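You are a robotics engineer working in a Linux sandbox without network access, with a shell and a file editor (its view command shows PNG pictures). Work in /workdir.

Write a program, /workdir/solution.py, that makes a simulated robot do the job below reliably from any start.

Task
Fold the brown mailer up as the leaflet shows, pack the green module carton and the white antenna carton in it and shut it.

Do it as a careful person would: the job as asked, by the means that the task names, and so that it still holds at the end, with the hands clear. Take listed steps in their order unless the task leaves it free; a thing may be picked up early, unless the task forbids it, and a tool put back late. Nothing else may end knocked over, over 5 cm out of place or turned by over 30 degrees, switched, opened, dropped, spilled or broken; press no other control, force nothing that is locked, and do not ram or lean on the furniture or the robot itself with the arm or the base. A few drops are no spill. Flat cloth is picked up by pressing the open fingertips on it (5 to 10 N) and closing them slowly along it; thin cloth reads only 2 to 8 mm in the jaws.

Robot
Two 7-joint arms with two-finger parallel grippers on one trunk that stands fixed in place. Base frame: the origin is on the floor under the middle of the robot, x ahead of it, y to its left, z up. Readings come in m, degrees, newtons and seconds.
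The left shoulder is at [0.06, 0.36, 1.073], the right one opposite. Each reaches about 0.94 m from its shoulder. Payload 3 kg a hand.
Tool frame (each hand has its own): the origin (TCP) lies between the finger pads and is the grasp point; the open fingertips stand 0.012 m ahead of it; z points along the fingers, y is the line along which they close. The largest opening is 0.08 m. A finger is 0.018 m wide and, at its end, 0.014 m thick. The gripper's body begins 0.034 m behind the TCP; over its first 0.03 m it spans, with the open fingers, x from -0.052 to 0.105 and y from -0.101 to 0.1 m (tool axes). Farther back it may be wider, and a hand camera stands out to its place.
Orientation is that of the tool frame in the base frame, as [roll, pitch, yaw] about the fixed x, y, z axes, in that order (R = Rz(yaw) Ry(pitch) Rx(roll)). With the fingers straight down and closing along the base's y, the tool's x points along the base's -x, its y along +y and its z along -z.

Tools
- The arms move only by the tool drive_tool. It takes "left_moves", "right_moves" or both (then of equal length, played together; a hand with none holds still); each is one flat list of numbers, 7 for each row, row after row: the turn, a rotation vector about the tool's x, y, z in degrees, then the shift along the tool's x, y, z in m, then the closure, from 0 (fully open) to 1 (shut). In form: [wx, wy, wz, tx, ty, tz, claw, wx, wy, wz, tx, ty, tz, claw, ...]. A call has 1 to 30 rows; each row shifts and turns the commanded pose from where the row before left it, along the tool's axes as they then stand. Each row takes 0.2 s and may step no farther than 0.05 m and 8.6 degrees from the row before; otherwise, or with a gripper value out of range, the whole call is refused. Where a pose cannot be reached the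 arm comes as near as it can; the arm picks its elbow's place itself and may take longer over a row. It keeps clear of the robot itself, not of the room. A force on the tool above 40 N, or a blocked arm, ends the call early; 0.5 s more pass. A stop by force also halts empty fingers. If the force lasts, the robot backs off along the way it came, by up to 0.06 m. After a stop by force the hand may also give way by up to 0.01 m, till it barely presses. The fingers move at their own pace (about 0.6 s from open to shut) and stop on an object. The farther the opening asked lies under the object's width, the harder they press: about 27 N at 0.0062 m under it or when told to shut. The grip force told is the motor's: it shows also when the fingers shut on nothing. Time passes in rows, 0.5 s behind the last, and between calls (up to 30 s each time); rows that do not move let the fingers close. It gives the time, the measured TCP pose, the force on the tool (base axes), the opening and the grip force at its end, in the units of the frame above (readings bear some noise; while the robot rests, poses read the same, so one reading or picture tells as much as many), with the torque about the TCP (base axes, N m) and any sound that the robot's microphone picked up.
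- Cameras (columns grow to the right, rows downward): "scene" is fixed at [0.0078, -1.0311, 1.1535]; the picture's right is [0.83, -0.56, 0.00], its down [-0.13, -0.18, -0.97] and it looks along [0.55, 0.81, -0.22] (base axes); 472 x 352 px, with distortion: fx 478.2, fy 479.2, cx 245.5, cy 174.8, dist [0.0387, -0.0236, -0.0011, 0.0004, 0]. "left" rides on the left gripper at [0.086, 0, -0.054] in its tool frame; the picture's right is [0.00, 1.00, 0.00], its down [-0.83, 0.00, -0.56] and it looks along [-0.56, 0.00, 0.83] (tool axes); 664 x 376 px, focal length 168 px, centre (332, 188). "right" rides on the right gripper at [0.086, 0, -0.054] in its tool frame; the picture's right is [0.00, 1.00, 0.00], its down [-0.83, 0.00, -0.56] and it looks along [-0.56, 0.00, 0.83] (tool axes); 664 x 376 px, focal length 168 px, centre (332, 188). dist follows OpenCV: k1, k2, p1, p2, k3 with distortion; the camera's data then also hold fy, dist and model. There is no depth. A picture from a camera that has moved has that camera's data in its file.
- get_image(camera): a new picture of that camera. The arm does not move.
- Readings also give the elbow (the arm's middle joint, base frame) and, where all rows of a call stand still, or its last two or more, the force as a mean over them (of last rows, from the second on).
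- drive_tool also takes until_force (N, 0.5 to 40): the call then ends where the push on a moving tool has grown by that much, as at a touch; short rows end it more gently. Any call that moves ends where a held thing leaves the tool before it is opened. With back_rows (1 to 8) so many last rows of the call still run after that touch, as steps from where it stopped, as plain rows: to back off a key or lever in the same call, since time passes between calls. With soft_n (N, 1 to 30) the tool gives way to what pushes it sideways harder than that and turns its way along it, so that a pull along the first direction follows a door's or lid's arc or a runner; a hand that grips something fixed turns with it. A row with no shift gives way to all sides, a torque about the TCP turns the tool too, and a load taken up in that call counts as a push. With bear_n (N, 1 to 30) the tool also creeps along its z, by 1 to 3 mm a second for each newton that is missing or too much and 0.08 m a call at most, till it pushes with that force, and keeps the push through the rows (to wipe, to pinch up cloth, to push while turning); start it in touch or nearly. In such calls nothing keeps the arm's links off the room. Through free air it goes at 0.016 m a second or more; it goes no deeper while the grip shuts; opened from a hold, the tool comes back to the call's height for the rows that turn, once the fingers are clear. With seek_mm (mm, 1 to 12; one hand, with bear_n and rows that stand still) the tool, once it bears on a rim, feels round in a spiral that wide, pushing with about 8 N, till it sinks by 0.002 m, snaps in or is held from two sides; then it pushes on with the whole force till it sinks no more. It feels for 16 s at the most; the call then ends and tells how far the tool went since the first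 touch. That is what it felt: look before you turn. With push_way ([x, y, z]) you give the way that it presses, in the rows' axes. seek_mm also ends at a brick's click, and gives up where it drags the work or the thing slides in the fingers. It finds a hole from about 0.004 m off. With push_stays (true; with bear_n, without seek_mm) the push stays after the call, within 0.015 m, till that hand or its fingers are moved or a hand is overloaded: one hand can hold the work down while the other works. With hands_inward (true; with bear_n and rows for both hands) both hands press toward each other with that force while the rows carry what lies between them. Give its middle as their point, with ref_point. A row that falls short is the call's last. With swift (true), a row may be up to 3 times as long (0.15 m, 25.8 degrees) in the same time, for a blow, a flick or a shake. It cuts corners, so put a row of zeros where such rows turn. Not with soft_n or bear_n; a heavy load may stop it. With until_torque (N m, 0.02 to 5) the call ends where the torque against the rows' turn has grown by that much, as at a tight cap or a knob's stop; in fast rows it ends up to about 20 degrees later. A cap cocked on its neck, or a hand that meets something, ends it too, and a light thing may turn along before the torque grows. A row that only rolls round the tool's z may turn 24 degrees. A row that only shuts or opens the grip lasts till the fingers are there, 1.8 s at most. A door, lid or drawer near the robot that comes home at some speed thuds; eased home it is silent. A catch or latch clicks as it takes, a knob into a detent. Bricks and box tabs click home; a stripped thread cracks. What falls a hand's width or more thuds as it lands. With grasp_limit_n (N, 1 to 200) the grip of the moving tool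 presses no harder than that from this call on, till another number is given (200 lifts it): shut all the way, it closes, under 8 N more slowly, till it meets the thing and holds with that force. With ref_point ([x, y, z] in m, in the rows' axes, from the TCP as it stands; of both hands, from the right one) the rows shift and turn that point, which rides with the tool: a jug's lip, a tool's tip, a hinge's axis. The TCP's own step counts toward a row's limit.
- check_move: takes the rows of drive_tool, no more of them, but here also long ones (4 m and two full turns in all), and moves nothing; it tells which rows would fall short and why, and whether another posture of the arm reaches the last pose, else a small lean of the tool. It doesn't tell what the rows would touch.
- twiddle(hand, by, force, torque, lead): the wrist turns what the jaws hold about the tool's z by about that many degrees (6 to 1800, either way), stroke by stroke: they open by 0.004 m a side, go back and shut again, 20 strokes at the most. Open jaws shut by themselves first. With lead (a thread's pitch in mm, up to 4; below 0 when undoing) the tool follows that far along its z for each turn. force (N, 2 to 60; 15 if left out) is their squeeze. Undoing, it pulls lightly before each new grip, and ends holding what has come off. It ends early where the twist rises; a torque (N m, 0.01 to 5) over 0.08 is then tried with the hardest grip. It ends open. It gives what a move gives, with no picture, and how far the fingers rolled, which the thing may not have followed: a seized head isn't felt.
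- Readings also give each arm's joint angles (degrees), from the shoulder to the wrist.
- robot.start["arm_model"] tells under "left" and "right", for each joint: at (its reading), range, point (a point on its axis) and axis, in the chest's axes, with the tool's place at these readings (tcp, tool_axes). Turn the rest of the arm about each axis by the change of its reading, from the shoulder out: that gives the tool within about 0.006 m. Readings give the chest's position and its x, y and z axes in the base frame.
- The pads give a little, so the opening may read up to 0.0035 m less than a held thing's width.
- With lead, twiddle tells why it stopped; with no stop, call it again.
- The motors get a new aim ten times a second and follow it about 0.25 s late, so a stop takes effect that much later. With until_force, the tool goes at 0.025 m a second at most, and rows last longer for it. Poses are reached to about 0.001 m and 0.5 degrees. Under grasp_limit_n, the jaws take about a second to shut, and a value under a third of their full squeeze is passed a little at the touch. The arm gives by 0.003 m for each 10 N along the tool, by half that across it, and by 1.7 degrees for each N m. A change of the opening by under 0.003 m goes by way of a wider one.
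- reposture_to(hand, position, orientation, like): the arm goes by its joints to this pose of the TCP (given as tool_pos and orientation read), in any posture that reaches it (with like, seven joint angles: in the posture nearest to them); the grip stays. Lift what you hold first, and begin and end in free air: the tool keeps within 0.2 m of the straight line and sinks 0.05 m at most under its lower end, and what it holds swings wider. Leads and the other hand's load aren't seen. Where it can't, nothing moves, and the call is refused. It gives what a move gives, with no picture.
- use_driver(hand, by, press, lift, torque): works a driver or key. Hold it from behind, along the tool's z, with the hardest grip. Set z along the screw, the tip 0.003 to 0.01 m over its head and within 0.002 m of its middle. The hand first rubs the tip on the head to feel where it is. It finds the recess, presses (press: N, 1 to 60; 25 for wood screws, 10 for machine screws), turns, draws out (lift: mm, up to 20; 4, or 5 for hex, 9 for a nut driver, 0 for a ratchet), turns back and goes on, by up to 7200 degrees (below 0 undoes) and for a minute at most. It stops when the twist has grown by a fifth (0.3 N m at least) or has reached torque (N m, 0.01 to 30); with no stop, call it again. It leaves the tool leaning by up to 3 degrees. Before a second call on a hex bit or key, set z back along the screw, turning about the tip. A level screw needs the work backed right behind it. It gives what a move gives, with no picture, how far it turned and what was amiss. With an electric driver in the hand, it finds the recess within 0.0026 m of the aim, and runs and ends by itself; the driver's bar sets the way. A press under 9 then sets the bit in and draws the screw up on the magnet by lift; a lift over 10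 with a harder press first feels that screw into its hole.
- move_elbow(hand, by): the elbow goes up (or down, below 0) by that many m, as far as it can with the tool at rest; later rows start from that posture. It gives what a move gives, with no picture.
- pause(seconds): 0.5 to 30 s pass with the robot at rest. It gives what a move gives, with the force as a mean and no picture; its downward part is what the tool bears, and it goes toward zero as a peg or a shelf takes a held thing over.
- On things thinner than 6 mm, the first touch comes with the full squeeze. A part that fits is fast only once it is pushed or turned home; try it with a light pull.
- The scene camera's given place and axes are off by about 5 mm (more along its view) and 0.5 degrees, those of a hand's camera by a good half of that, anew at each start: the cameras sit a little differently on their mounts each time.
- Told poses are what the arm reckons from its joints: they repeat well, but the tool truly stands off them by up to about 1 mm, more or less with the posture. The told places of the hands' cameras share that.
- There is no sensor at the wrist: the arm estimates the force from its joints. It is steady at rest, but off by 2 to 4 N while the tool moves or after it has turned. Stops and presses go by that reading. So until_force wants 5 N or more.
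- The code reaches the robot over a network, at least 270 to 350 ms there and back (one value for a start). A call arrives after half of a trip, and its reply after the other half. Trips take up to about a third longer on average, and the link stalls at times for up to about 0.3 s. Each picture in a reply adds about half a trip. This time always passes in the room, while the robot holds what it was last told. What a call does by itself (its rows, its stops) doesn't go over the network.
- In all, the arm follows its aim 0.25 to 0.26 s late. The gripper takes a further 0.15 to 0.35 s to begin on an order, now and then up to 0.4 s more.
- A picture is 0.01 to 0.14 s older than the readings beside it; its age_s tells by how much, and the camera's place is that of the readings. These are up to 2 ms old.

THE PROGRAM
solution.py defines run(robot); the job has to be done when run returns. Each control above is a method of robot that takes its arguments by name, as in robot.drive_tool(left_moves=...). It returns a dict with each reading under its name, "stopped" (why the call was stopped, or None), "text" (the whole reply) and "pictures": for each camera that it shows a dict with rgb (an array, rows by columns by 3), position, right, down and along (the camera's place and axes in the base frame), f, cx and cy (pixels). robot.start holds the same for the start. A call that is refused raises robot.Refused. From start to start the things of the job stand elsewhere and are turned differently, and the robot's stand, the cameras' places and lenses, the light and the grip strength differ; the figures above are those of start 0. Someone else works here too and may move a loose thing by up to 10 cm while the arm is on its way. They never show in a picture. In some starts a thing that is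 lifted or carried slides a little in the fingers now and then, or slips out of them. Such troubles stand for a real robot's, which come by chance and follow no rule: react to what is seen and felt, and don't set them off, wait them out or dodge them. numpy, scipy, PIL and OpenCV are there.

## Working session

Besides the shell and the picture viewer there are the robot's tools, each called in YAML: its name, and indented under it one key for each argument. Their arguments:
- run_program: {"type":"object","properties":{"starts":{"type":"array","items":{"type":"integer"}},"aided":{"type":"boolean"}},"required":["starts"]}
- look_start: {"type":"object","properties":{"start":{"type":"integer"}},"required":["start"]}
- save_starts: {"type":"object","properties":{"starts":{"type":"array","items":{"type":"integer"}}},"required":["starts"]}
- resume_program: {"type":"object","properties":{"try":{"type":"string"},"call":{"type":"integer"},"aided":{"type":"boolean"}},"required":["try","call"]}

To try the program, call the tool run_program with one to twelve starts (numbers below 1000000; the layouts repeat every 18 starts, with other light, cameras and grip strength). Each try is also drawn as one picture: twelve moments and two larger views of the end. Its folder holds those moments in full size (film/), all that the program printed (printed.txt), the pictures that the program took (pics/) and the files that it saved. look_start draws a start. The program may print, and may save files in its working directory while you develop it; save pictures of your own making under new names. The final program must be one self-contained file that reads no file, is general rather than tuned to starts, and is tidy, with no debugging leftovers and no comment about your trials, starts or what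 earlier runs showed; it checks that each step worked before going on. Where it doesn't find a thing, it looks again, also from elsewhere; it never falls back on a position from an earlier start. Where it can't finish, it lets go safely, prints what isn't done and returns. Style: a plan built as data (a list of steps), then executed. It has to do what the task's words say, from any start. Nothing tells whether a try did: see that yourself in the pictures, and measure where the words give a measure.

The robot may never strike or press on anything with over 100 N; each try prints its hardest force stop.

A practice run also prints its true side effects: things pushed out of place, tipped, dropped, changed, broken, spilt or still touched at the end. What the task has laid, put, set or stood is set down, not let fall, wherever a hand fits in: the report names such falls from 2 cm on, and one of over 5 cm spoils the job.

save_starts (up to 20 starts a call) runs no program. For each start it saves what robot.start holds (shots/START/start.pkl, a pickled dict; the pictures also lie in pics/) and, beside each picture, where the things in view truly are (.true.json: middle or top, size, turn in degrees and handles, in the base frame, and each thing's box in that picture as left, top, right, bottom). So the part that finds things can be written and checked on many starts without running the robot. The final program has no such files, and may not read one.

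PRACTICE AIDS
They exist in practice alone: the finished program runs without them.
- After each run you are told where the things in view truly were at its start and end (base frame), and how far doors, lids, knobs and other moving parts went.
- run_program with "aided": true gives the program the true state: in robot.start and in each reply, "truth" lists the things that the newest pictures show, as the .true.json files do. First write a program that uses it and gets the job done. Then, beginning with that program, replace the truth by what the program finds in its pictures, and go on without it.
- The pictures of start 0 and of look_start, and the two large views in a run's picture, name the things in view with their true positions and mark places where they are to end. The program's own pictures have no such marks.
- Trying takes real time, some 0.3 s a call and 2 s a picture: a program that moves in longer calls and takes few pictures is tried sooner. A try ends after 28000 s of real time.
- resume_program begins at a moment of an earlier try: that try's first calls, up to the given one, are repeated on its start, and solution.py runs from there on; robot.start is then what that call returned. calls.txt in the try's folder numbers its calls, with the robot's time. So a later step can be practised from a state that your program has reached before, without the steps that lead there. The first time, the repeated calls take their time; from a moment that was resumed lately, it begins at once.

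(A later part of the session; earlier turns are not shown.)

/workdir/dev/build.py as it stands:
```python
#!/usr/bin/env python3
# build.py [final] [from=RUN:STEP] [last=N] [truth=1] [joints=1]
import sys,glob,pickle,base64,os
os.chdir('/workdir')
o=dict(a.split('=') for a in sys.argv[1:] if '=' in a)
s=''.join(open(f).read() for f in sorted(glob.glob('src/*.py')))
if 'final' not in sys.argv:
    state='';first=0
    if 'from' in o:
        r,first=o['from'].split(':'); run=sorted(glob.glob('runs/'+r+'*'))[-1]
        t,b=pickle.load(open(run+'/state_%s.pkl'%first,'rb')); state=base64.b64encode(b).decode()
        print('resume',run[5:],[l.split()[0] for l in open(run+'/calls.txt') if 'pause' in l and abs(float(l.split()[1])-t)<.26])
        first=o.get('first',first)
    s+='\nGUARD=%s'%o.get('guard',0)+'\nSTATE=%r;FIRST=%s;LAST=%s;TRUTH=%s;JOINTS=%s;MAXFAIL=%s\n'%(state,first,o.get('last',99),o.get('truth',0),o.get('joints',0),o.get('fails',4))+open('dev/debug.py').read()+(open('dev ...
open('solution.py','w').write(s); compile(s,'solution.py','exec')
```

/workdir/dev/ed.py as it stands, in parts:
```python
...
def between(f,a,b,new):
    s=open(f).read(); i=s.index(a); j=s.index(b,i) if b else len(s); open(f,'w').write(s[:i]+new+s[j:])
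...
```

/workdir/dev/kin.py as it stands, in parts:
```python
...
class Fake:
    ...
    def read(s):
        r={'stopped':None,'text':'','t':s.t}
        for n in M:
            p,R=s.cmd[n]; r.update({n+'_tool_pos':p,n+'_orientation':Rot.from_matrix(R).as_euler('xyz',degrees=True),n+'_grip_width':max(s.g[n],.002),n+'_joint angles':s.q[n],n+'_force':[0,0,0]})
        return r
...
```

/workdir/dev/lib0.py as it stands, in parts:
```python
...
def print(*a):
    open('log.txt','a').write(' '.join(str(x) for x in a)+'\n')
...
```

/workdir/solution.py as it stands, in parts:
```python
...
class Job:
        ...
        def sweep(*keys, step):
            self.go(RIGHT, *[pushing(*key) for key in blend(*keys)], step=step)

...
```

resume_program:
  try: "096_start5035"
  call: 98
  aided: true

```text
start 5035: the program ran to its end; ended at 222 s after 7 calls; force stops 0; side effects: trial box lid is still touched; trial box left inner is still touched; picture: runs/101_start5035/film.png
truly, at the start (base frame, m): brown mailer middle [0.489, 0.06, 0.741], turned -98.0 degrees; green module carton middle [0.573, 0.392, 0.749], turned -149.0 degrees; brown mailer inside top [0.493, 0.059, 0.743], turned -98.0 degrees; white antenna carton middle [0.643, -0.159, 0.749], turned 165.0 degrees; brown mailer right back ear middle [0.563, -0.074, 0.741], turned to 0.0 degrees (shut 90.0, open 0.0); brown mailer right wall top middle [0.466, -0.103, 0.741], turned to 0.0 degrees (shut 90.0, open 0.0); brown mailer right outer wall middle [0.471, -0.069, 0.741], turned to 0.0 degrees (shut 90.0, open 0.0); brown mailer right inner wall middle [0.461, -0.137, 0.741], turned to 0.0 degrees (shut 90.0, open 0.0); brown mailer right lid wing middle [0.657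, -0.076, 0.741], turned to 0.0 degrees (shut 90.0, open 0.0); brown mailer left inner wall middle [0.518, 0.257, 0.741], turned to 0.0 degrees (shut 90.0, open 0.0); brown mailer left wall top middle [0.513, 0.223, 0.741], turned to 0.0 degrees (shut 90.0, open 0.0); brown mailer back wall middle [0.582, 0.047, 0.741], turned to -0.0 degrees (shut 90.0, open 0.0); brown mailer left outer wall middle [0.508, 0.189, 0.741], turned to 0.0 degrees (shut 90.0, open 0.0); brown mailer left front ear middle [0.416, 0.194, 0.741], turned to -0.0 degrees (shut 90.0, open 0.0); brown mailer lid middle [0.672, 0.033, 0.741], turned to -0.0 degrees (shut 90.0, open 0.0); brown mailer right front ear middle [0.381, -0.048, 0.741], turned to -0.0 degrees (shut 90.0, open 0.0)
truly, at the end (base frame, m): brown mailer middle [0.47, 0.018, 0.742], turned -91.0 degrees; green module carton middle [0.573, 0.392, 0.749], turned -149.0 degrees; brown mailer inside top [0.474, 0.018, 0.743], turned -91.0 degrees; white antenna carton middle [0.649, -0.24, 0.749], turned -180.0 degrees; brown mailer left inner wall middle [0.474, 0.217, 0.741], turned to 0.6 degrees (shut 90.0, open 0.0); brown mailer left wall top middle [0.473, 0.182, 0.741], turned to -0.6 degrees (shut 90.0, open 0.0); brown mailer back wall middle [0.514, 0.017, 0.768], turned to 123.6 degrees (shut 90.0, open 0.0); brown mailer left outer wall middle [0.472, 0.148, 0.742], turned to -0.0 degrees (shut 90.0, open 0.0); brown mailer lid middle [0.462, 0.018, 0.843], turned to 1.7 degrees (shut 90.0, open 0.0); brown mailer left back ear middle [0.517, 0.139, 0.767], turned to -1.2 degrees (shut 90.0, open 0.0); brown mailer right back ear middle [0.512, -0.106, 0.767], turned to 0.3 degrees (shut 90.0, open 0.0); brown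 mailer right lid wing middle [0.458, -0.093, 0.843], turned to 1.5 degrees (shut 90.0, open 0.0); brown mailer left front ear middle [0.39, 0.142, 0.764], turned to 0.1 degrees (shut 90.0, open 0.0); brown mailer right outer wall middle [0.467, -0.112, 0.742], turned to 0.0 degrees (shut 90.0, open 0.0); brown mailer left lid wing middle [0.463, 0.128, 0.844], turned to 0.3 degrees (shut 90.0, open 0.0); brown mailer front wall middle [0.387, 0.019, 0.765], turned to 47.5 degrees (shut 90.0, open 0.0)
truly, parts that move: brown mailer right back ear turns from 90 (shut) to 0 (open) degrees: 0 at the start, 0 to 0.3 on the way, 0.3 at the end; brown mailer right wall top turns from 90 (shut) to 0 (open) degrees: 0 at the start, 0 to 0 on the way, 0 at the end; brown mailer right outer wall turns from 90 (shut) to 0 (open) degrees: 0 at the start, 0 to 0 on the way, 0 at the end; brown mailer right inner wall turns from 90 (shut) to 0 (open) degrees: 0 at the start, 0 to 0 on the way, 0 at the end; brown mailer right lid wing turns from 90 (shut) to 0 (open) degrees: 0 at the start, 0 to 10 on the way, 1.5 at the end; brown mailer left inner wall turns from 90 (shut) to 0 (open) degrees: 0 at the start, 0 to 1.9 on the way, 0.6 at the end; brown mailer left wall top turns from 90 (shut) to 0 (open) degrees: 0 at the start, -0.6 to 2.3 on the way, -0.6 at the end; brown mailer back wall turns from 90 (shut) to 0 (open) degrees: -0 at the start, -0 to 123.6 on the way, 123.6 at the end
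```

```bash
cd /workdir; cp bak/final096.py solution.py; cat runs/101_start5035/log.txt | cut -c1-150
```

```text
202.6 R 165 194 130 -90 55 0 0 | G=(573,392,749,-149,0) W=(649,-240,749,-180,0) box=(470,18,742,-1,0) bw=29 fw=48
204.5 R 165 194 31 -90 55 0 0 | 
211.4 R 98 124 132 -90 52 43 0 | box=(470,18,756,-1,6) bw=63 l=4 liw=2 low=2 lwt=2 rlw=4
213.5 R 94 88 140 -90 49 43 0 | bw=78 lbe=-2 rlw=10
       [ 85.  140.4  94.4  49.   43. ] [ 6.   3.4 -1.8] [ 0.1 -6.9 25.2] [11, 38, 0, 100, 52, 89, 77]
220.4 R 43 24 73 -90 25 32 0 | box=(470,18,742,-1,0) bw=123 low=0 lwt=-1 rlw=2
222.2 R 30 38 52 -90 20 32 0 | l=2
       [125.  55.  30.  20.  32.] [4.9 3.1 0.9] [-1.7 -6.5 25.7] [30, 38, -2, 107, 39, 62, 92]
```

```bash
cd /workdir && grep -n "def fold_back_wall" -A45 src/50_job.py && cat dev/ed.py && diff <(python3 - <<'E'
print(open('bak/final096.py').read(),end='')
E
) solution.py | head
```

```text
524:    def fold_back_wall(self):
525-        """Bend the back wall far over and hold it there, so that it springs back to upright."""
526-        def pushing(angle, radius, u, lean_u, lean_v):
527-            return touching(BACK_FLAP.behind(angle, radius, u), -90, lean_u, lean_v)
528-
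529-        def sweep(*keys, step):
530-            self.go(RIGHT, *[pushing(*key) for key in blend(*keys)], step=step)
531-
532-        self.hold_flat(LEFT)
533-        self.hop(RIGHT, pushing(18, 135, 165, 55, 0), 130)
534-        # The push on the wing tips the blank toward the holding hand, so the fingers follow it up and inward.
535-        sweep((18, 135, 165, 55, 0), (18, 135, 110, 55, 0), (35, 138, 106, 60, 0), (70, 157, 94, 58, 20),
536-              (88, 163, 91, 54, 24), (125, 140, 90, 46, 30), (125, 130, 70, 35, 32), (125, 55, 30, 20, 32), step=12)
537-        sweep((125, 55, 30, 20, 32), (157, 55, 30, 20, 28), step=3)
538-        self.robot.pause(seconds=12)
539-        sweep((157, 55, 30, 20, 28), (125, 55, 30, 20, 32), (105, 130, 70, 35, 32), (100, 140, 106, 50, 28),
540-              (70, 145, 108, 58, 20), (70, 145, 190, 58, 20), step=12)
541-        self.rest(RIGHT)
542-        self.bends.update({("back ear", side): -20 for side in HANDS})
543-        self.expect("back", 91, 80)
544-
545-    def fold_front_wall(self):
546-        """Bend the front wall far over and hold it there, so that it springs back to upright."""
547-        def pushing(angle):
548-            early = np.interp(angle, [70, 135], [1, 0])
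549-            return touching(FRONT_FLAP.behind(angle, 55, -28), 45 * early, -6 * early, -12 - 15 * early)
550-
551-        self.hold_flat(LEFT)
552-        between = (80, -100, 120, 50, -15, -5, 0)
553-        self.go(RIGHT, between)
554-        self.hop(RIGHT, pushing(35))
555-        self.go(RIGHT, *map(pushing, span(35, 135)), step=5)
556-        self.go(RIGHT, *map(pushing, span(135, 157)), step=3)
557-        self.robot.pause(seconds=12)
558-        self.go(RIGHT, *map(pushing, span(157, 70, 10)), step=10)
559-        self.go(RIGHT, raised(pushing(70), 50), between)
560-        self.rest(RIGHT)
561-        self.bends.update({("front ear", side): -20 for side in HANDS})
562-        self.expect("front", 91, 80)
563-
564-    def fold_back_ear(self, hand):
565-        """Push the ear round against the back wall, from where it springs back to square."""
566-        def pushing(angle, radius, z, *stance):
567-            spot = outside(vec(EAR_U, FLOOR_V, z), vec(1, 0, 0), vec(0, -1, 0), angle, radius)
568-            return mirrored(hand, touching(spot, *stance))
569-
def sub(f,a,b):
    s=open(f).read(); assert s.count(a)==1,(f,a,s.count(a)); open(f,'w').write(s.replace(a,b))
def between(f,a,b,new):
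    s=open(f).read(); i=s.index(a); j=s.index(b,i) if b else len(s); open(f,'w').write(s[:i]+new+s[j:])
A,S,E,C,J,R=['/workdir/src/%s.py'%n for n in ('10_arms','20_shape','30_eyes','40_card','50_job','90_run')]; D='/workdir/dev/debug.py'
```

```bash
cd /workdir && python3 - <<'E'
exec(open('dev/ed.py').read())
between(J,"        # The push on the wing tips the blank toward","        sweep((125, 55, 30, 20, 32), (157",
"""        # A push on the wing tips the blank up; sliding toward the crease as they push, the fingers keep it down.
        sweep((18, 135, 165, 55, 0), (18, 135, 110, 55, 0), (33, 156, 103, 60, 8), (50, 154, 101, 56, 30),
              (70, 144, 98, 52, 43), (95, 138, 92, 47, 43), (125, 130, 86, 42, 34), (125, 130, 70, 35, 32),
              (125, 55, 30, 20, 32), step=12)
""")
E
python3 dev/build.py final; diff bak/final096.py solution.py; cat /tmp/a.py; timeout 200 python3 /tmp/a.py; grep -n "sweep\|18, 135" dev/exp*.py | head -20
```

```text
288a289
> TABLE_MIDDLE = np.stack(np.mgrid[400:760:12, -460:460:12, TABLE:TABLE + 1], -1)[:, :, 0]
327c328
<             bluest = warmth < np.percentile(warmth, 5) + 0.1
---
>             bluest = warmth < np.nanpercentile(self.at(warmth, TABLE_MIDDLE, np.nan), 10) + 0.1
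1103,1104c1104,1107
<         sweep((18, 135, 165, 55, 0), (18, 135, 110, 55, 0), (35, 138, 110, 60, 0), (70, 145, 108, 58, 20),
<               (125, 140, 106, 50, 28), (125, 130, 70, 35, 32), (125, 55, 30, 20, 32), step=12)
---
>         # A push on the wing tips the blank up; sliding toward the crease as they push, the fingers keep it down.
>         sweep((18, 135, 165, 55, 0), (18, 135, 110, 55, 0), (33, 156, 103, 60, 8), (50, 154, 101, 56, 30),
>               (70, 144, 98, 52, 43), (95, 138, 92, 47, 43), (125, 130, 86, 42, 34), (125, 130, 70, 35, 32),
>               (125, 55, 30, 20, 32), step=12)
exec(open('/workdir/dev/off2.py').read())
R=Run('096_start5034'); R.pose=vec(470,10,0); R.see(105); R.b.update(front=50,back=35); R.see(161,'back')
R.b.update({('back ear',s):-20 for s in HANDS},back=91); R.see(177,'back')
R.b.update({('front ear',s):-20 for s in HANDS},front=91); R.see(193,'front')
R.b['back ear',1]=90; R.see(212,'back'); R.b['front ear',1]=90; R.see(230,'front')
R.b['back ear',-1]=90; v=R.see(253,'back'); v2=R.see(259,'back',('back ear',-1)); p,b=R.pose,dict(R.b); R.see(263); R.b['back ear',-1]=90; R.see(283,'back')
Image.fromarray(np.vstack([R.draw(v,p,b),R.draw(v2,p,b)])).save('/workdir/pics/v5034.png')
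096_start5034 [ 550.65  -53.16 -128.21] 0.8910065515187612
105 [463.68  14.7   -0.7 ] {} | [(463.7, 14.7, -0.7, 0, 0.76)]
161 [465.07  14.38  -0.7 ] {'front': 50.2, 'back': 33.8} | [(465.1, 14.4, -0.7, 34, 0.66), (465.1, 14.4, -0.7, 34, 0.66)]
177 [464.89  15.91  -0.92] {'front': 49.4, 'back': 92.3, ('back ear', 1): -20.8, ('back ear', -1): -21.8} | [(464.9, 15.9, -0.9, 92, 0.7), (464.9, 15.9, -0.9, 92, 0.7)]
193 [470.5   15.65   0.42] {'front': 90.1, 'back': 91.0, ('front ear', 1): -20.6, ('back ear', 1): -20.1, ('front ear', -1): -14.3, ('back ear', -1): -21.8} | [(470.5, 15.8, 0.4, 91, 0.71), (470.5, 15.6, 0.4, 91, 0.71)]
212 [471.09  15.71   0.26] {'front': 89.7, 'back': 72.5, ('front ear', 1): -21.3, ('front ear', -1): -15.1, ('back ear', -1): -23.8} | [(471.1, 15.7, 0.3, 72, 0.73), (471.1, 15.7, 0.3, 73, 0.73)]
230 [470.86  16.08   0.19] {'front': 74.3, 'back': 75.8, ('front ear', -1): -19.8, ('back ear', -1): -26.5} | [(470.9, 16.1, 0.2, 76, 0.75), (470.9, 16.1, 0.2, 76, 0.75)]
253 [471.1   15.22   0.12] {'front': 78.4, 'back': 70.1, ('front ear', -1): -21.0} | [(471.1, 15.3, 0.1, 70, 0.62), (471.1, 15.2, 0.1, 70, 0.61)]
259 [470.84  14.76   0.2 ] {'front': 78.5, 'back': 69.8, ('front ear', -1): -21.2, ('back ear', -1): 96.6} | [(470.8, 14.8, 0.2, 70, 0.81), (470.8, 14.8, 0.2, 70, 0.81)]
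263 [470.96  14.76   0.06] {'front': 78.5, 'back': 70.1, ('front ear', -1): -21.6, ('back ear', -1): 96.6} | [(471.0, 14.8, 0.1, 70, 0.67)]
283 [471.22  15.02   0.23] {'front': 78.7, 'back': 68.8, ('front ear', -1): -21.3} | [(471.2, 15.0, 0.2, 69, 0.61), (471.2, 15.0, 0.2, 69, 0.62)]
dev/exp.py:17:    job.hop(RIGHT, pushing(18, 135, 165, 55, 0), 130)
dev/exp.py:19:        chunks(job,[(18, 135, 165, 55, 0)]+[(18,135,110,55,0),(33,156,103,60,8),(50,154,101,56,30),(70,144,98,52,43),(95,138,92,47,43),(125,130,86,42,34)]+[(125, 130, 70, 35, 32), (125, 55, 30, 20, 32)],29)
```

```bash
cd /workdir && cp solution.py bak/final102.py && python3 -c "import ast;ast.parse(open('solution.py').read())" && wc -l solution.py
```

```text
1468 solution.py
```

run_program:
  starts: [5040,5041,5042,5043,5044,5045,5046,5047,5048,5049,5050,5051]
  aided: false

```text
start 5040: the program ran to its end; ended at 1027 s after 457 calls; force stops 0; side effects: none; picture: runs/102_start5040/film.png
truly, at the start (base frame, m): brown mailer middle [0.443, 0.05, 0.741], turned -77.0 degrees; green module carton middle [0.665, 0.307, 0.749], turned -151.0 degrees; brown mailer inside top [0.447, 0.051, 0.743], turned -77.0 degrees; white antenna carton middle [0.76, -0.344, 0.749], turned 175.0 degrees; brown mailer left inner wall middle [0.397, 0.244, 0.741], turned to 0.0 degrees (shut 90.0, open 0.0); brown mailer left back ear middle [0.504, 0.19, 0.741], turned to 0.0 degrees (shut 90.0, open 0.0); brown mailer left wall top middle [0.405, 0.21, 0.741], turned to 0.0 degrees (shut 90.0, open 0.0); brown mailer left outer wall middle [0.413, 0.176, 0.741], turned to 0.0 degrees (shut 90.0, open 0.0); brown mailer left lid wing middle [0.598, 0.2, 0.741], turned to 0.0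 degrees (shut 90.0, open 0.0); brown mailer right inner wall middle [0.489, -0.144, 0.741], turned to 0.0 degrees (shut 90.0, open 0.0); brown mailer right back ear middle [0.56, -0.048, 0.741], turned to 0.0 degrees (shut 90.0, open 0.0); brown mailer right wall top middle [0.481, -0.11, 0.741], turned to 0.0 degrees (shut 90.0, open 0.0); brown mailer left front ear middle [0.325, 0.148, 0.741], turned to -0.0 degrees (shut 90.0, open 0.0); brown mailer right lid wing middle [0.649, -0.014, 0.741], turned to 0.0 degrees (shut 90.0, open 0.0); brown mailer back wall middle [0.533, 0.072, 0.741], turned to -0.0 degrees (shut 90.0, open 0.0); brown mailer right outer wall middle [0.473, -0.077, 0.741], turned to 0.0 degrees (shut 90.0, open 0.0)
truly, at the end (base frame, m): red test plug middle [0.609, -0.45, 0.746], turned 90.0 degrees; brown mailer left wall top middle [0.472, 0.096, 0.804], turned to 90.7 degrees (shut 90.0, open 0.0); brown mailer right wall top middle [0.462, -0.094, 0.805], turned to 89.1 degrees (shut 90.0, open 0.0); red test plug middle [0.609, -0.49, 0.746], turned 90.0 degrees; brown mailer left outer wall middle [0.472, 0.099, 0.773], turned to 89.6 degrees (shut 90.0, open 0.0); blue test plug middle [0.609, 0.505, 0.746], turned 90.0 degrees; brown mailer left inner wall middle [0.472, 0.092, 0.773], turned to 88.6 degrees (shut 90.0, open 0.0); brown mailer right outer wall middle [0.461, -0.097, 0.773], turned to 89.6 degrees (shut 90.0, open 0.0); yellow test plug middle [0.609, -0.51, 0.746], turned 90.0 degrees; brown mailer right inner wall middle [0.462, -0.09, 0.774], turned to 90.2 degrees (shut 90.0, open 0.0); red test lead middle [0.731, -0.47, 0.743]; blue test plug middle [0.609, 0.545, 0.746], turned 90.0 degrees; yellow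 test plug middle [0.609, -0.55, 0.746], turned 90.0 degrees; grey test plug middle [0.609, 0.565, 0.746], turned 90.0 degrees; green test plug middle [0.609, -0.57, 0.746], turned 90.0 degrees; blue test lead middle [0.73, 0.525, 0.743]
truly, parts that move: brown mailer left inner wall turns from 90 (shut) to 0 (open) degrees: 0 at the start, 0 to 101.7 on the way, 88.6 at the end; brown mailer left back ear turns from 90 (shut) to 0 (open) degrees: 0 at the start, -46.8 to 172 on the way, 89.9 at the end; brown mailer left wall top turns from 90 (shut) to 0 (open) degrees: 0 at the start, -0.6 to 98.9 on the way, 90.7 at the end; brown mailer left outer wall turns from 90 (shut) to 0 (open) degrees: 0 at the start, -3.9 to 90.4 on the way, 89.6 at the end; brown mailer left lid wing turns from 90 (shut) to 0 (open) degrees: 0 at the start, -1.5 to 172 on the way, 92.4 at the end; brown mailer right inner wall turns from 90 (shut) to 0 (open) degrees: 0 at the start, 0 to 108 on the way, 90.2 at the end; brown mailer right back ear turns from 90 (shut) to 0 (open) degrees: 0 at the start, -46.8 to 172 on the way, 89.5 at the end; brown mailer right wall top turns from 90 (shut) to 0 (open) degrees: 0 at the start, -0.5 to 90.3 on the way, 89.1 at the end
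The mailer is folded, packed and shut.

start 5041: the program ran to its end; ended at 1060 s after 472 calls; force stops 0; side effects: none; picture: runs/102_start5041/film.png
truly, at the start (base frame, m): brown mailer middle [0.418, -0.086, 0.741], turned -128.0 degrees; green module carton middle [0.541, 0.239, 0.749], turned -109.0 degrees; brown mailer inside top [0.422, -0.088, 0.743], turned -128.0 degrees; white antenna carton middle [0.549, -0.38, 0.749], turned -175.0 degrees; red test plug middle [0.559, -0.5, 0.746], turned 90.0 degrees; brown mailer right lid wing middle [0.497, -0.287, 0.741], turned to 0.0 degrees (shut 90.0, open 0.0); red test plug middle [0.559, -0.54, 0.746], turned 90.0 degrees; brown mailer tuck flap middle [0.633, -0.253, 0.741], turned to -0.0 degrees (shut 90.0, open 0.0); brown mailer left inner wall middle [0.541, 0.071, 0.741], turned to 0.0 degrees (shut 90.0, open 0.0); yellow test plug middle [0.559, -0.56, 0.746], turned 90.0 degrees; red test lead middle [0.681, -0.52, 0.743]; brown mailer left wall top middle [0.52, 0.044, 0.741], turned to 0.0 degrees (shut 90.0, open 0.0); brown mailer lid middle [0.564, -0.199, 0.741], turned to 0.0 degrees (shut 90.0, open 0.0); brown mailer right back ear middle [0.415, -0.239, 0.741], turned to 0.0 degrees (shut 90.0, open 0.0); mailer leaflet middle [0.848, 0.081, 0.873], turned -89.0 degrees; yellow test plug middle [0.559, -0.6, 0.746], turned 90.0 degrees
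truly, at the end (base frame, m): blue test plug middle [0.559, 0.455, 0.746], turned 90.0 degrees; blue test plug middle [0.559, 0.495, 0.746], turned 90.0 degrees; red test plug middle [0.559, -0.5, 0.746], turned 90.0 degrees; brown mailer right wall top middle [0.44, -0.098, 0.805], turned to 89.3 degrees (shut 90.0, open 0.0); brown mailer left wall top middle [0.434, 0.092, 0.804], turned to 91.5 degrees (shut 90.0, open 0.0); blue test lead middle [0.68, 0.475, 0.743]; brown mailer right outer wall middle [0.441, -0.101, 0.773], turned to 89.6 degrees (shut 90.0, open 0.0); brown mailer left outer wall middle [0.434, 0.096, 0.773], turned to 89.6 degrees (shut 90.0, open 0.0); brown mailer left inner wall middle [0.434, 0.088, 0.773], turned to 87.9 degrees (shut 90.0, open 0.0); red test plug middle [0.559, -0.54, 0.746], turned 90.0 degrees; red test lead middle [0.681, -0.52, 0.743]; yellow test plug middle [0.559, -0.56, 0.746], turned 90.0 degrees; grey test lead middle [0.68, 0.535, 0.743]; brown mailer back wall middle [0.498, -0.001, 0.773], turned to 91.2 degrees (shut 90.0, open 0.0); yellow test plug middle [0.559, -0.6, 0.746], turned 90.0 degrees; brown mailer lid middle [0.437, -0.003, 0.802], turned to 90.8 degrees (shut 90.0, open 0.0)
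truly, parts that move: brown mailer right lid wing turns from 90 (shut) to 0 (open) degrees: 0 at the start, -1.5 to 172 on the way, 97 at the end; brown mailer tuck flap turns from 90 (shut) to 0 (open) degrees: -0 at the start, -1.7 to 113 on the way, 88.8 at the end; brown mailer left inner wall turns from 90 (shut) to 0 (open) degrees: 0 at the start, 0 to 100.9 on the way, 87.9 at the end; brown mailer left wall top turns from 90 (shut) to 0 (open) degrees: 0 at the start, -0.5 to 92.3 on the way, 91.5 at the end; brown mailer lid turns from 90 (shut) to 0 (open) degrees: 0 at the start, -1 to 90.8 on the way, 90.8 at the end; brown mailer right back ear turns from 90 (shut) to 0 (open) degrees: 0 at the start, -44 to 172 on the way, 89.5 at the end; brown mailer back wall turns from 90 (shut) to 0 (open) degrees: -0 at the start, -0 to 151.9 on the way, 91.2 at the end; brown mailer left lid wing turns from 90 (shut) to 0 (open) degrees: 0 at the start, -1.5 to 172 on the way, 98.4 at the end
The mailer is folded, packed and shut.

start 5042: the program ran to its end; ended at 1081 s after 488 calls; force stops 1, the hardest at 40 N; side effects: none; picture: runs/102_start5042/film.png
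truly, at the start (base frame, m): brown mailer middle [0.489, -0.091, 0.741], turned -81.0 degrees; green module carton middle [0.684, 0.345, 0.749], turned 178.0 degrees; brown mailer inside top [0.493, -0.091, 0.743], turned -81.0 degrees; white antenna carton middle [0.594, -0.328, 0.749], turned -107.0 degrees; brown mailer right inner wall middle [0.521, -0.288, 0.741], turned to 0.0 degrees (shut 90.0, open 0.0); brown mailer right wall top middle [0.515, -0.254, 0.741], turned to 0.0 degrees (shut 90.0, open 0.0); brown mailer right outer wall middle [0.51, -0.22, 0.741], turned to 0.0 degrees (shut 90.0, open 0.0); brown mailer right front ear middle [0.418, -0.227, 0.741], turned to -0.0 degrees (shut 90.0, open 0.0); brown mailer right back ear middle [0.599, -0.198, 0.741], turned to 0.0 degrees (shut 90.0, open 0.0); brown mailer left back ear middle [0.56, 0.044, 0.741], turned to 0.0 degrees (shut 90.0, open 0.0); brown mailer left inner wall middle [0.457, 0.105, 0.741], turned to 0.0 degrees (shut 90.0, open 0.0); brown mailer left lid wing middle [0.654, 0.047, 0.741], turned to 0.0 degrees (shut 90.0, open 0.0); brown mailer left wall top middle [0.463, 0.071, 0.741], turned to 0.0 degrees (shut 90.0, open 0.0); brown mailer left outer wall middle [0.468, 0.037, 0.741], turned to 0.0 degrees (shut 90.0, open 0.0); brown mailer front wall middle [0.397, -0.106, 0.741], turned to 0.0 degrees (shut 90.0, open 0.0); red test plug middle [0.659, -0.5, 0.746], turned 90.0 degrees
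truly, at the end (base frame, m): brown mailer right wall top middle [0.475, -0.116, 0.805], turned to 89.4 degrees (shut 90.0, open 0.0); brown mailer right outer wall middle [0.476, -0.119, 0.773], turned to 89.6 degrees (shut 90.0, open 0.0); blue test plug middle [0.659, 0.455, 0.746], turned 90.0 degrees; brown mailer left wall top middle [0.465, 0.074, 0.805], turned to 90.0 degrees (shut 90.0, open 0.0); blue test plug middle [0.659, 0.495, 0.746], turned 90.0 degrees; red test plug middle [0.659, -0.5, 0.746], turned 90.0 degrees; brown mailer left outer wall middle [0.465, 0.077, 0.773], turned to 89.6 degrees (shut 90.0, open 0.0); brown mailer left inner wall middle [0.465, 0.07, 0.773], turned to 89.3 degrees (shut 90.0, open 0.0); red test plug middle [0.659, -0.54, 0.746], turned 90.0 degrees; brown mailer lid middle [0.471, -0.021, 0.802], turned to 90.8 degrees (shut 90.0, open 0.0); grey test plug middle [0.659, 0.555, 0.746], turned 90.0 degrees; brown mailer back wall middle [0.531, -0.018, 0.773], turned to 91.2 degrees (shut 90.0, open 0.0); yellow test plug middle [0.659, -0.56, 0.746], turned 90.0 degrees; blue test lead middle [0.78, 0.475, 0.743]; brown mailer front wall middle [0.408, -0.024, 0.773], turned to 89.1 degrees (shut 90.0, open 0.0); red test lead middle [0.781, -0.52, 0.743]
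truly, parts that move: brown mailer right inner wall turns from 90 (shut) to 0 (open) degrees: 0 at the start, 0 to 107.2 on the way, 90 at the end; brown mailer right wall top turns from 90 (shut) to 0 (open) degrees: 0 at the start, -0.5 to 99.2 on the way, 89.4 at the end; brown mailer right outer wall turns from 90 (shut) to 0 (open) degrees: 0 at the start, -0.4 to 90.4 on the way, 89.6 at the end; brown mailer right front ear turns from 90 (shut) to 0 (open) degrees: -0 at the start, -43.1 to 172 on the way, 89.5 at the end; brown mailer right back ear turns from 90 (shut) to 0 (open) degrees: 0 at the start, -42.2 to 172 on the way, 89.5 at the end; brown mailer left back ear turns from 90 (shut) to 0 (open) degrees: 0 at the start, -42.2 to 172 on the way, 89.6 at the end; brown mailer left inner wall turns from 90 (shut) to 0 (open) degrees: 0 at the start, 0 to 108.2 on the way, 89.3 at the end; brown mailer left lid wing turns from 90 (shut) to 0 (open) degrees: 0 at the start, -1.5 to 170.8 on the way, 97.6 at the end
Trouble in 'pack the green module carton': stopped in row 8 (left hand): the held thing left the tool; the commanded pose is now the measured one
The mailer is folded, packed and shut.

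start 5043: the program ran to its end; ended at 1073 s after 477 calls; force stops 0; side effects: none; picture: runs/102_start5043/film.png
truly, at the start (base frame, m): brown mailer middle [0.592, -0.002, 0.741], turned 101.0 degrees; green module carton middle [0.584, 0.344, 0.749], turned 135.0 degrees; brown mailer inside top [0.588, -0.003, 0.743], turned 101.0 degrees; white antenna carton middle [0.583, -0.358, 0.749], turned 163.0 degrees; brown mailer left inner wall middle [0.63, -0.198, 0.741], turned to 0.0 degrees (shut 90.0, open 0.0); brown mailer left back ear middle [0.525, -0.14, 0.741], turned to 0.0 degrees (shut 90.0, open 0.0); brown mailer left wall top middle [0.624, -0.164, 0.741], turned to 0.0 degrees (shut 90.0, open 0.0); brown mailer left outer wall middle [0.617, -0.13, 0.741], turned to 0.0 degrees (shut 90.0, open 0.0); brown mailer left lid wing middle [0.431, -0.146, 0.741], turned to 0.0 degrees (shut 90.0, open 0.0); brown mailer right inner wall middle [0.554, 0.194, 0.741], turned to 0.0 degrees (shut 90.0, open 0.0); brown mailer right wall top middle [0.561, 0.16, 0.741], turned to 0.0 degrees (shut 90.0, open 0.0); brown mailer right back ear middle [0.479, 0.101, 0.741], turned to 0.0 degrees (shut 90.0, open 0.0); brown mailer left front ear middle [0.706, -0.105, 0.741], turned to -0.0 degrees (shut 90.0, open 0.0); brown mailer right outer wall middle [0.568, 0.126, 0.741], turned to 0.0 degrees (shut 90.0, open 0.0); brown mailer back wall middle [0.501, -0.02, 0.741], turned to -0.0 degrees (shut 90.0, open 0.0); brown mailer right lid wing middle [0.389, 0.071, 0.741], turned to 0.0 degrees (shut 90.0, open 0.0)
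truly, at the end (base frame, m): brown mailer left wall top middle [0.468, 0.107, 0.805], turned to 87.9 degrees (shut 90.0, open 0.0); blue test plug middle [0.659, 0.455, 0.746], turned 90.0 degrees; brown mailer left outer wall middle [0.468, 0.111, 0.773], turned to 89.6 degrees (shut 90.0, open 0.0); brown mailer left inner wall middle [0.468, 0.103, 0.774], turned to 91.4 degrees (shut 90.0, open 0.0); brown mailer right wall top middle [0.466, -0.083, 0.805], turned to 89.3 degrees (shut 90.0, open 0.0); blue test plug middle [0.659, 0.495, 0.746], turned 90.0 degrees; brown mailer right outer wall middle [0.466, -0.087, 0.773], turned to 89.6 degrees (shut 90.0, open 0.0); red test plug middle [0.659, -0.5, 0.746], turned 90.0 degrees; brown mailer right inner wall middle [0.466, -0.079, 0.774], turned to 90.1 degrees (shut 90.0, open 0.0); grey test plug middle [0.659, 0.515, 0.746], turned 90.0 degrees; red test plug middle [0.659, -0.54, 0.746], turned 90.0 degrees; grey test plug middle [0.659, 0.555, 0.746], turned 90.0 degrees; yellow test plug middle [0.659, -0.56, 0.746], turned 90.0 degrees; brown mailer lid middle [0.468, 0.012, 0.803], turned to 90.5 degrees (shut 90.0, open 0.0); brown mailer back wall middle [0.528, 0.011, 0.773], turned to 91.2 degrees (shut 90.0, open 0.0); blue test lead middle [0.78, 0.475, 0.743]
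truly, parts that move: brown mailer left inner wall turns from 90 (shut) to 0 (open) degrees: 0 at the start, 0 to 109.8 on the way, 91.4 at the end; brown mailer left back ear turns from 90 (shut) to 0 (open) degrees: 0 at the start, -45.4 to 172 on the way, 89.6 at the end; brown mailer left wall top turns from 90 (shut) to 0 (open) degrees: 0 at the start, -0.5 to 89.1 on the way, 87.9 at the end; brown mailer left outer wall turns from 90 (shut) to 0 (open) degrees: 0 at the start, -3.5 to 90.4 on the way, 89.6 at the end; brown mailer left lid wing turns from 90 (shut) to 0 (open) degrees: 0 at the start, -1.5 to 172 on the way, 96.1 at the end; brown mailer right inner wall turns from 90 (shut) to 0 (open) degrees: 0 at the start, 0 to 108.2 on the way, 90.1 at the end; brown mailer right wall top turns from 90 (shut) to 0 (open) degrees: 0 at the start, -0.5 to 99.3 on the way, 89.3 at the end; brown mailer right back ear turns from 90 (shut) to 0 (open) degrees: 0 at the start, -45.4 to 172 on the way, 89.5 at the end
The mailer is folded, packed and shut.

start 5044: the program ran to its end; ended at 1001 s after 464 calls; force stops 0; side effects: none; picture: runs/102_start5044/film.png
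truly, at the start (base frame, m): brown mailer middle [0.577, 0.027, 0.741], turned -69.0 degrees; green module carton middle [0.687, 0.487, 0.749], turned 143.0 degrees; brown mailer inside top [0.581, 0.028, 0.743], turned -69.0 degrees; white antenna carton middle [0.8, -0.237, 0.749], turned 121.0 degrees; brown mailer left inner wall middle [0.506, 0.213, 0.741], turned to 0.0 degrees (shut 90.0, open 0.0); brown mailer left wall top middle [0.519, 0.181, 0.741], turned to 0.0 degrees (shut 90.0, open 0.0); brown mailer left outer wall middle [0.531, 0.148, 0.741], turned to 0.0 degrees (shut 90.0, open 0.0); brown mailer left front ear middle [0.448, 0.108, 0.741], turned to -0.0 degrees (shut 90.0, open 0.0); brown mailer left back ear middle [0.619, 0.174, 0.741], turned to 0.0 degrees (shut 90.0, open 0.0); brown mailer right front ear middle [0.535, -0.12, 0.741], turned to -0.0 degrees (shut 90.0, open 0.0); brown mailer left lid wing middle [0.711, 0.196, 0.741], turned to 0.0 degrees (shut 90.0, open 0.0); brown mailer right inner wall middle [0.648, -0.159, 0.741], turned to 0.0 degrees (shut 90.0, open 0.0); brown mailer right wall top middle [0.636, -0.127, 0.741], turned to 0.0 degrees (shut 90.0, open 0.0); brown mailer front wall middle [0.491, -0.006, 0.741], turned to 0.0 degrees (shut 90.0, open 0.0); brown mailer back wall middle [0.664, 0.06, 0.741], turned to -0.0 degrees (shut 90.0, open 0.0); brown mailer right outer wall middle [0.624, -0.095, 0.741], turned to 0.0 degrees (shut 90.0, open 0.0)
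truly, at the end (base frame, m): brown mailer left wall top middle [0.478, 0.097, 0.805], turned to 90.1 degrees (shut 90.0, open 0.0); brown mailer right wall top middle [0.474, -0.094, 0.805], turned to 89.1 degrees (shut 90.0, open 0.0); brown mailer left outer wall middle [0.478, 0.1, 0.773], turned to 89.6 degrees (shut 90.0, open 0.0); brown mailer right outer wall middle [0.474, -0.097, 0.773], turned to 89.6 degrees (shut 90.0, open 0.0); brown mailer left inner wall middle [0.478, 0.093, 0.773], turned to 89.2 degrees (shut 90.0, open 0.0); brown mailer right inner wall middle [0.474, -0.09, 0.774], turned to 90.2 degrees (shut 90.0, open 0.0); brown mailer lid middle [0.476, 0.001, 0.802], turned to 91.0 degrees (shut 90.0, open 0.0); brown mailer back wall middle [0.537, 0.0, 0.773], turned to 91.2 degrees (shut 90.0, open 0.0); red test lead middle [0.831, -0.42, 0.743]; brown mailer front wall middle [0.414, 0.003, 0.773], turned to 89.1 degrees (shut 90.0, open 0.0); yellow test lead middle [0.831, -0.48, 0.743]; green test lead middle [0.831, -0.54, 0.743]; blue test lead middle [0.83, 0.575, 0.743]
truly, parts that move: brown mailer left inner wall turns from 90 (shut) to 0 (open) degrees: 0 at the start, 0 to 110.5 on the way, 89.2 at the end; brown mailer left wall top turns from 90 (shut) to 0 (open) degrees: 0 at the start, -0.5 to 91.3 on the way, 90.1 at the end; brown mailer left outer wall turns from 90 (shut) to 0 (open) degrees: 0 at the start, -3.6 to 90.4 on the way, 89.6 at the end; brown mailer left front ear turns from 90 (shut) to 0 (open) degrees: -0 at the start, -48 to 172 on the way, 89.5 at the end; brown mailer left back ear turns from 90 (shut) to 0 (open) degrees: 0 at the start, -44.8 to 172 on the way, 89.6 at the end; brown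 mailer right front ear turns from 90 (shut) to 0 (open) degrees: -0 at the start, -48 to 172 on the way, 89.7 at the end; brown mailer left lid wing turns from 90 (shut) to 0 (open) degrees: 0 at the start, -1.5 to 171.6 on the way, 97.9 at the end; brown mailer right inner wall turns from 90 (shut) to 0 (open) degrees: 0 at the start, 0 to 109.6 on the way, 90.2 at the end
The mailer is folded, packed and shut.

start 5045: the program ran to its end; ended at 1047 s after 472 calls; force stops 0; side effects: none; picture: runs/102_start5045/film.png
truly, at the start (base frame, m): brown mailer middle [0.501, -0.032, 0.741], turned -55.0 degrees; green module carton middle [0.547, 0.277, 0.749], turned 129.0 degrees; brown mailer inside top [0.504, -0.029, 0.743], turned -55.0 degrees; white antenna carton middle [0.629, -0.326, 0.749], turned -32.0 degrees; brown mailer right front ear middle [0.497, -0.184, 0.741], turned to -0.0 degrees (shut 90.0, open 0.0); brown mailer right wall top middle [0.596, -0.166, 0.741], turned to 0.0 degrees (shut 90.0, open 0.0); brown mailer right outer wall middle [0.576, -0.137, 0.741], turned to 0.0 degrees (shut 90.0, open 0.0); brown mailer right inner wall middle [0.616, -0.194, 0.741], turned to 0.0 degrees (shut 90.0, open 0.0); brown mailer left lid wing middle [0.588, 0.166, 0.741], turned to 0.0 degrees (shut 90.0, open 0.0); brown mailer left back ear middle [0.504, 0.121, 0.741], turned to 0.0 degrees (shut 90.0, open 0.0); brown mailer front wall middle [0.425, -0.085, 0.741], turned to 0.0 degrees (shut 90.0, open 0.0); brown mailer right back ear middle [0.646, -0.078, 0.741], turned to 0.0 degrees (shut 90.0, open 0.0); brown mailer lid middle [0.651, 0.075, 0.741], turned to -0.0 degrees (shut 90.0, open 0.0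); blue test plug middle [0.609, 0.405, 0.746], turned 90.0 degrees; brown mailer tuck flap middle [0.722, 0.126, 0.741], turned to -0.0 degrees (shut 90.0, open 0.0); brown mailer left wall top middle [0.405, 0.103, 0.741], turned to 0.0 degrees (shut 90.0, open 0.0)
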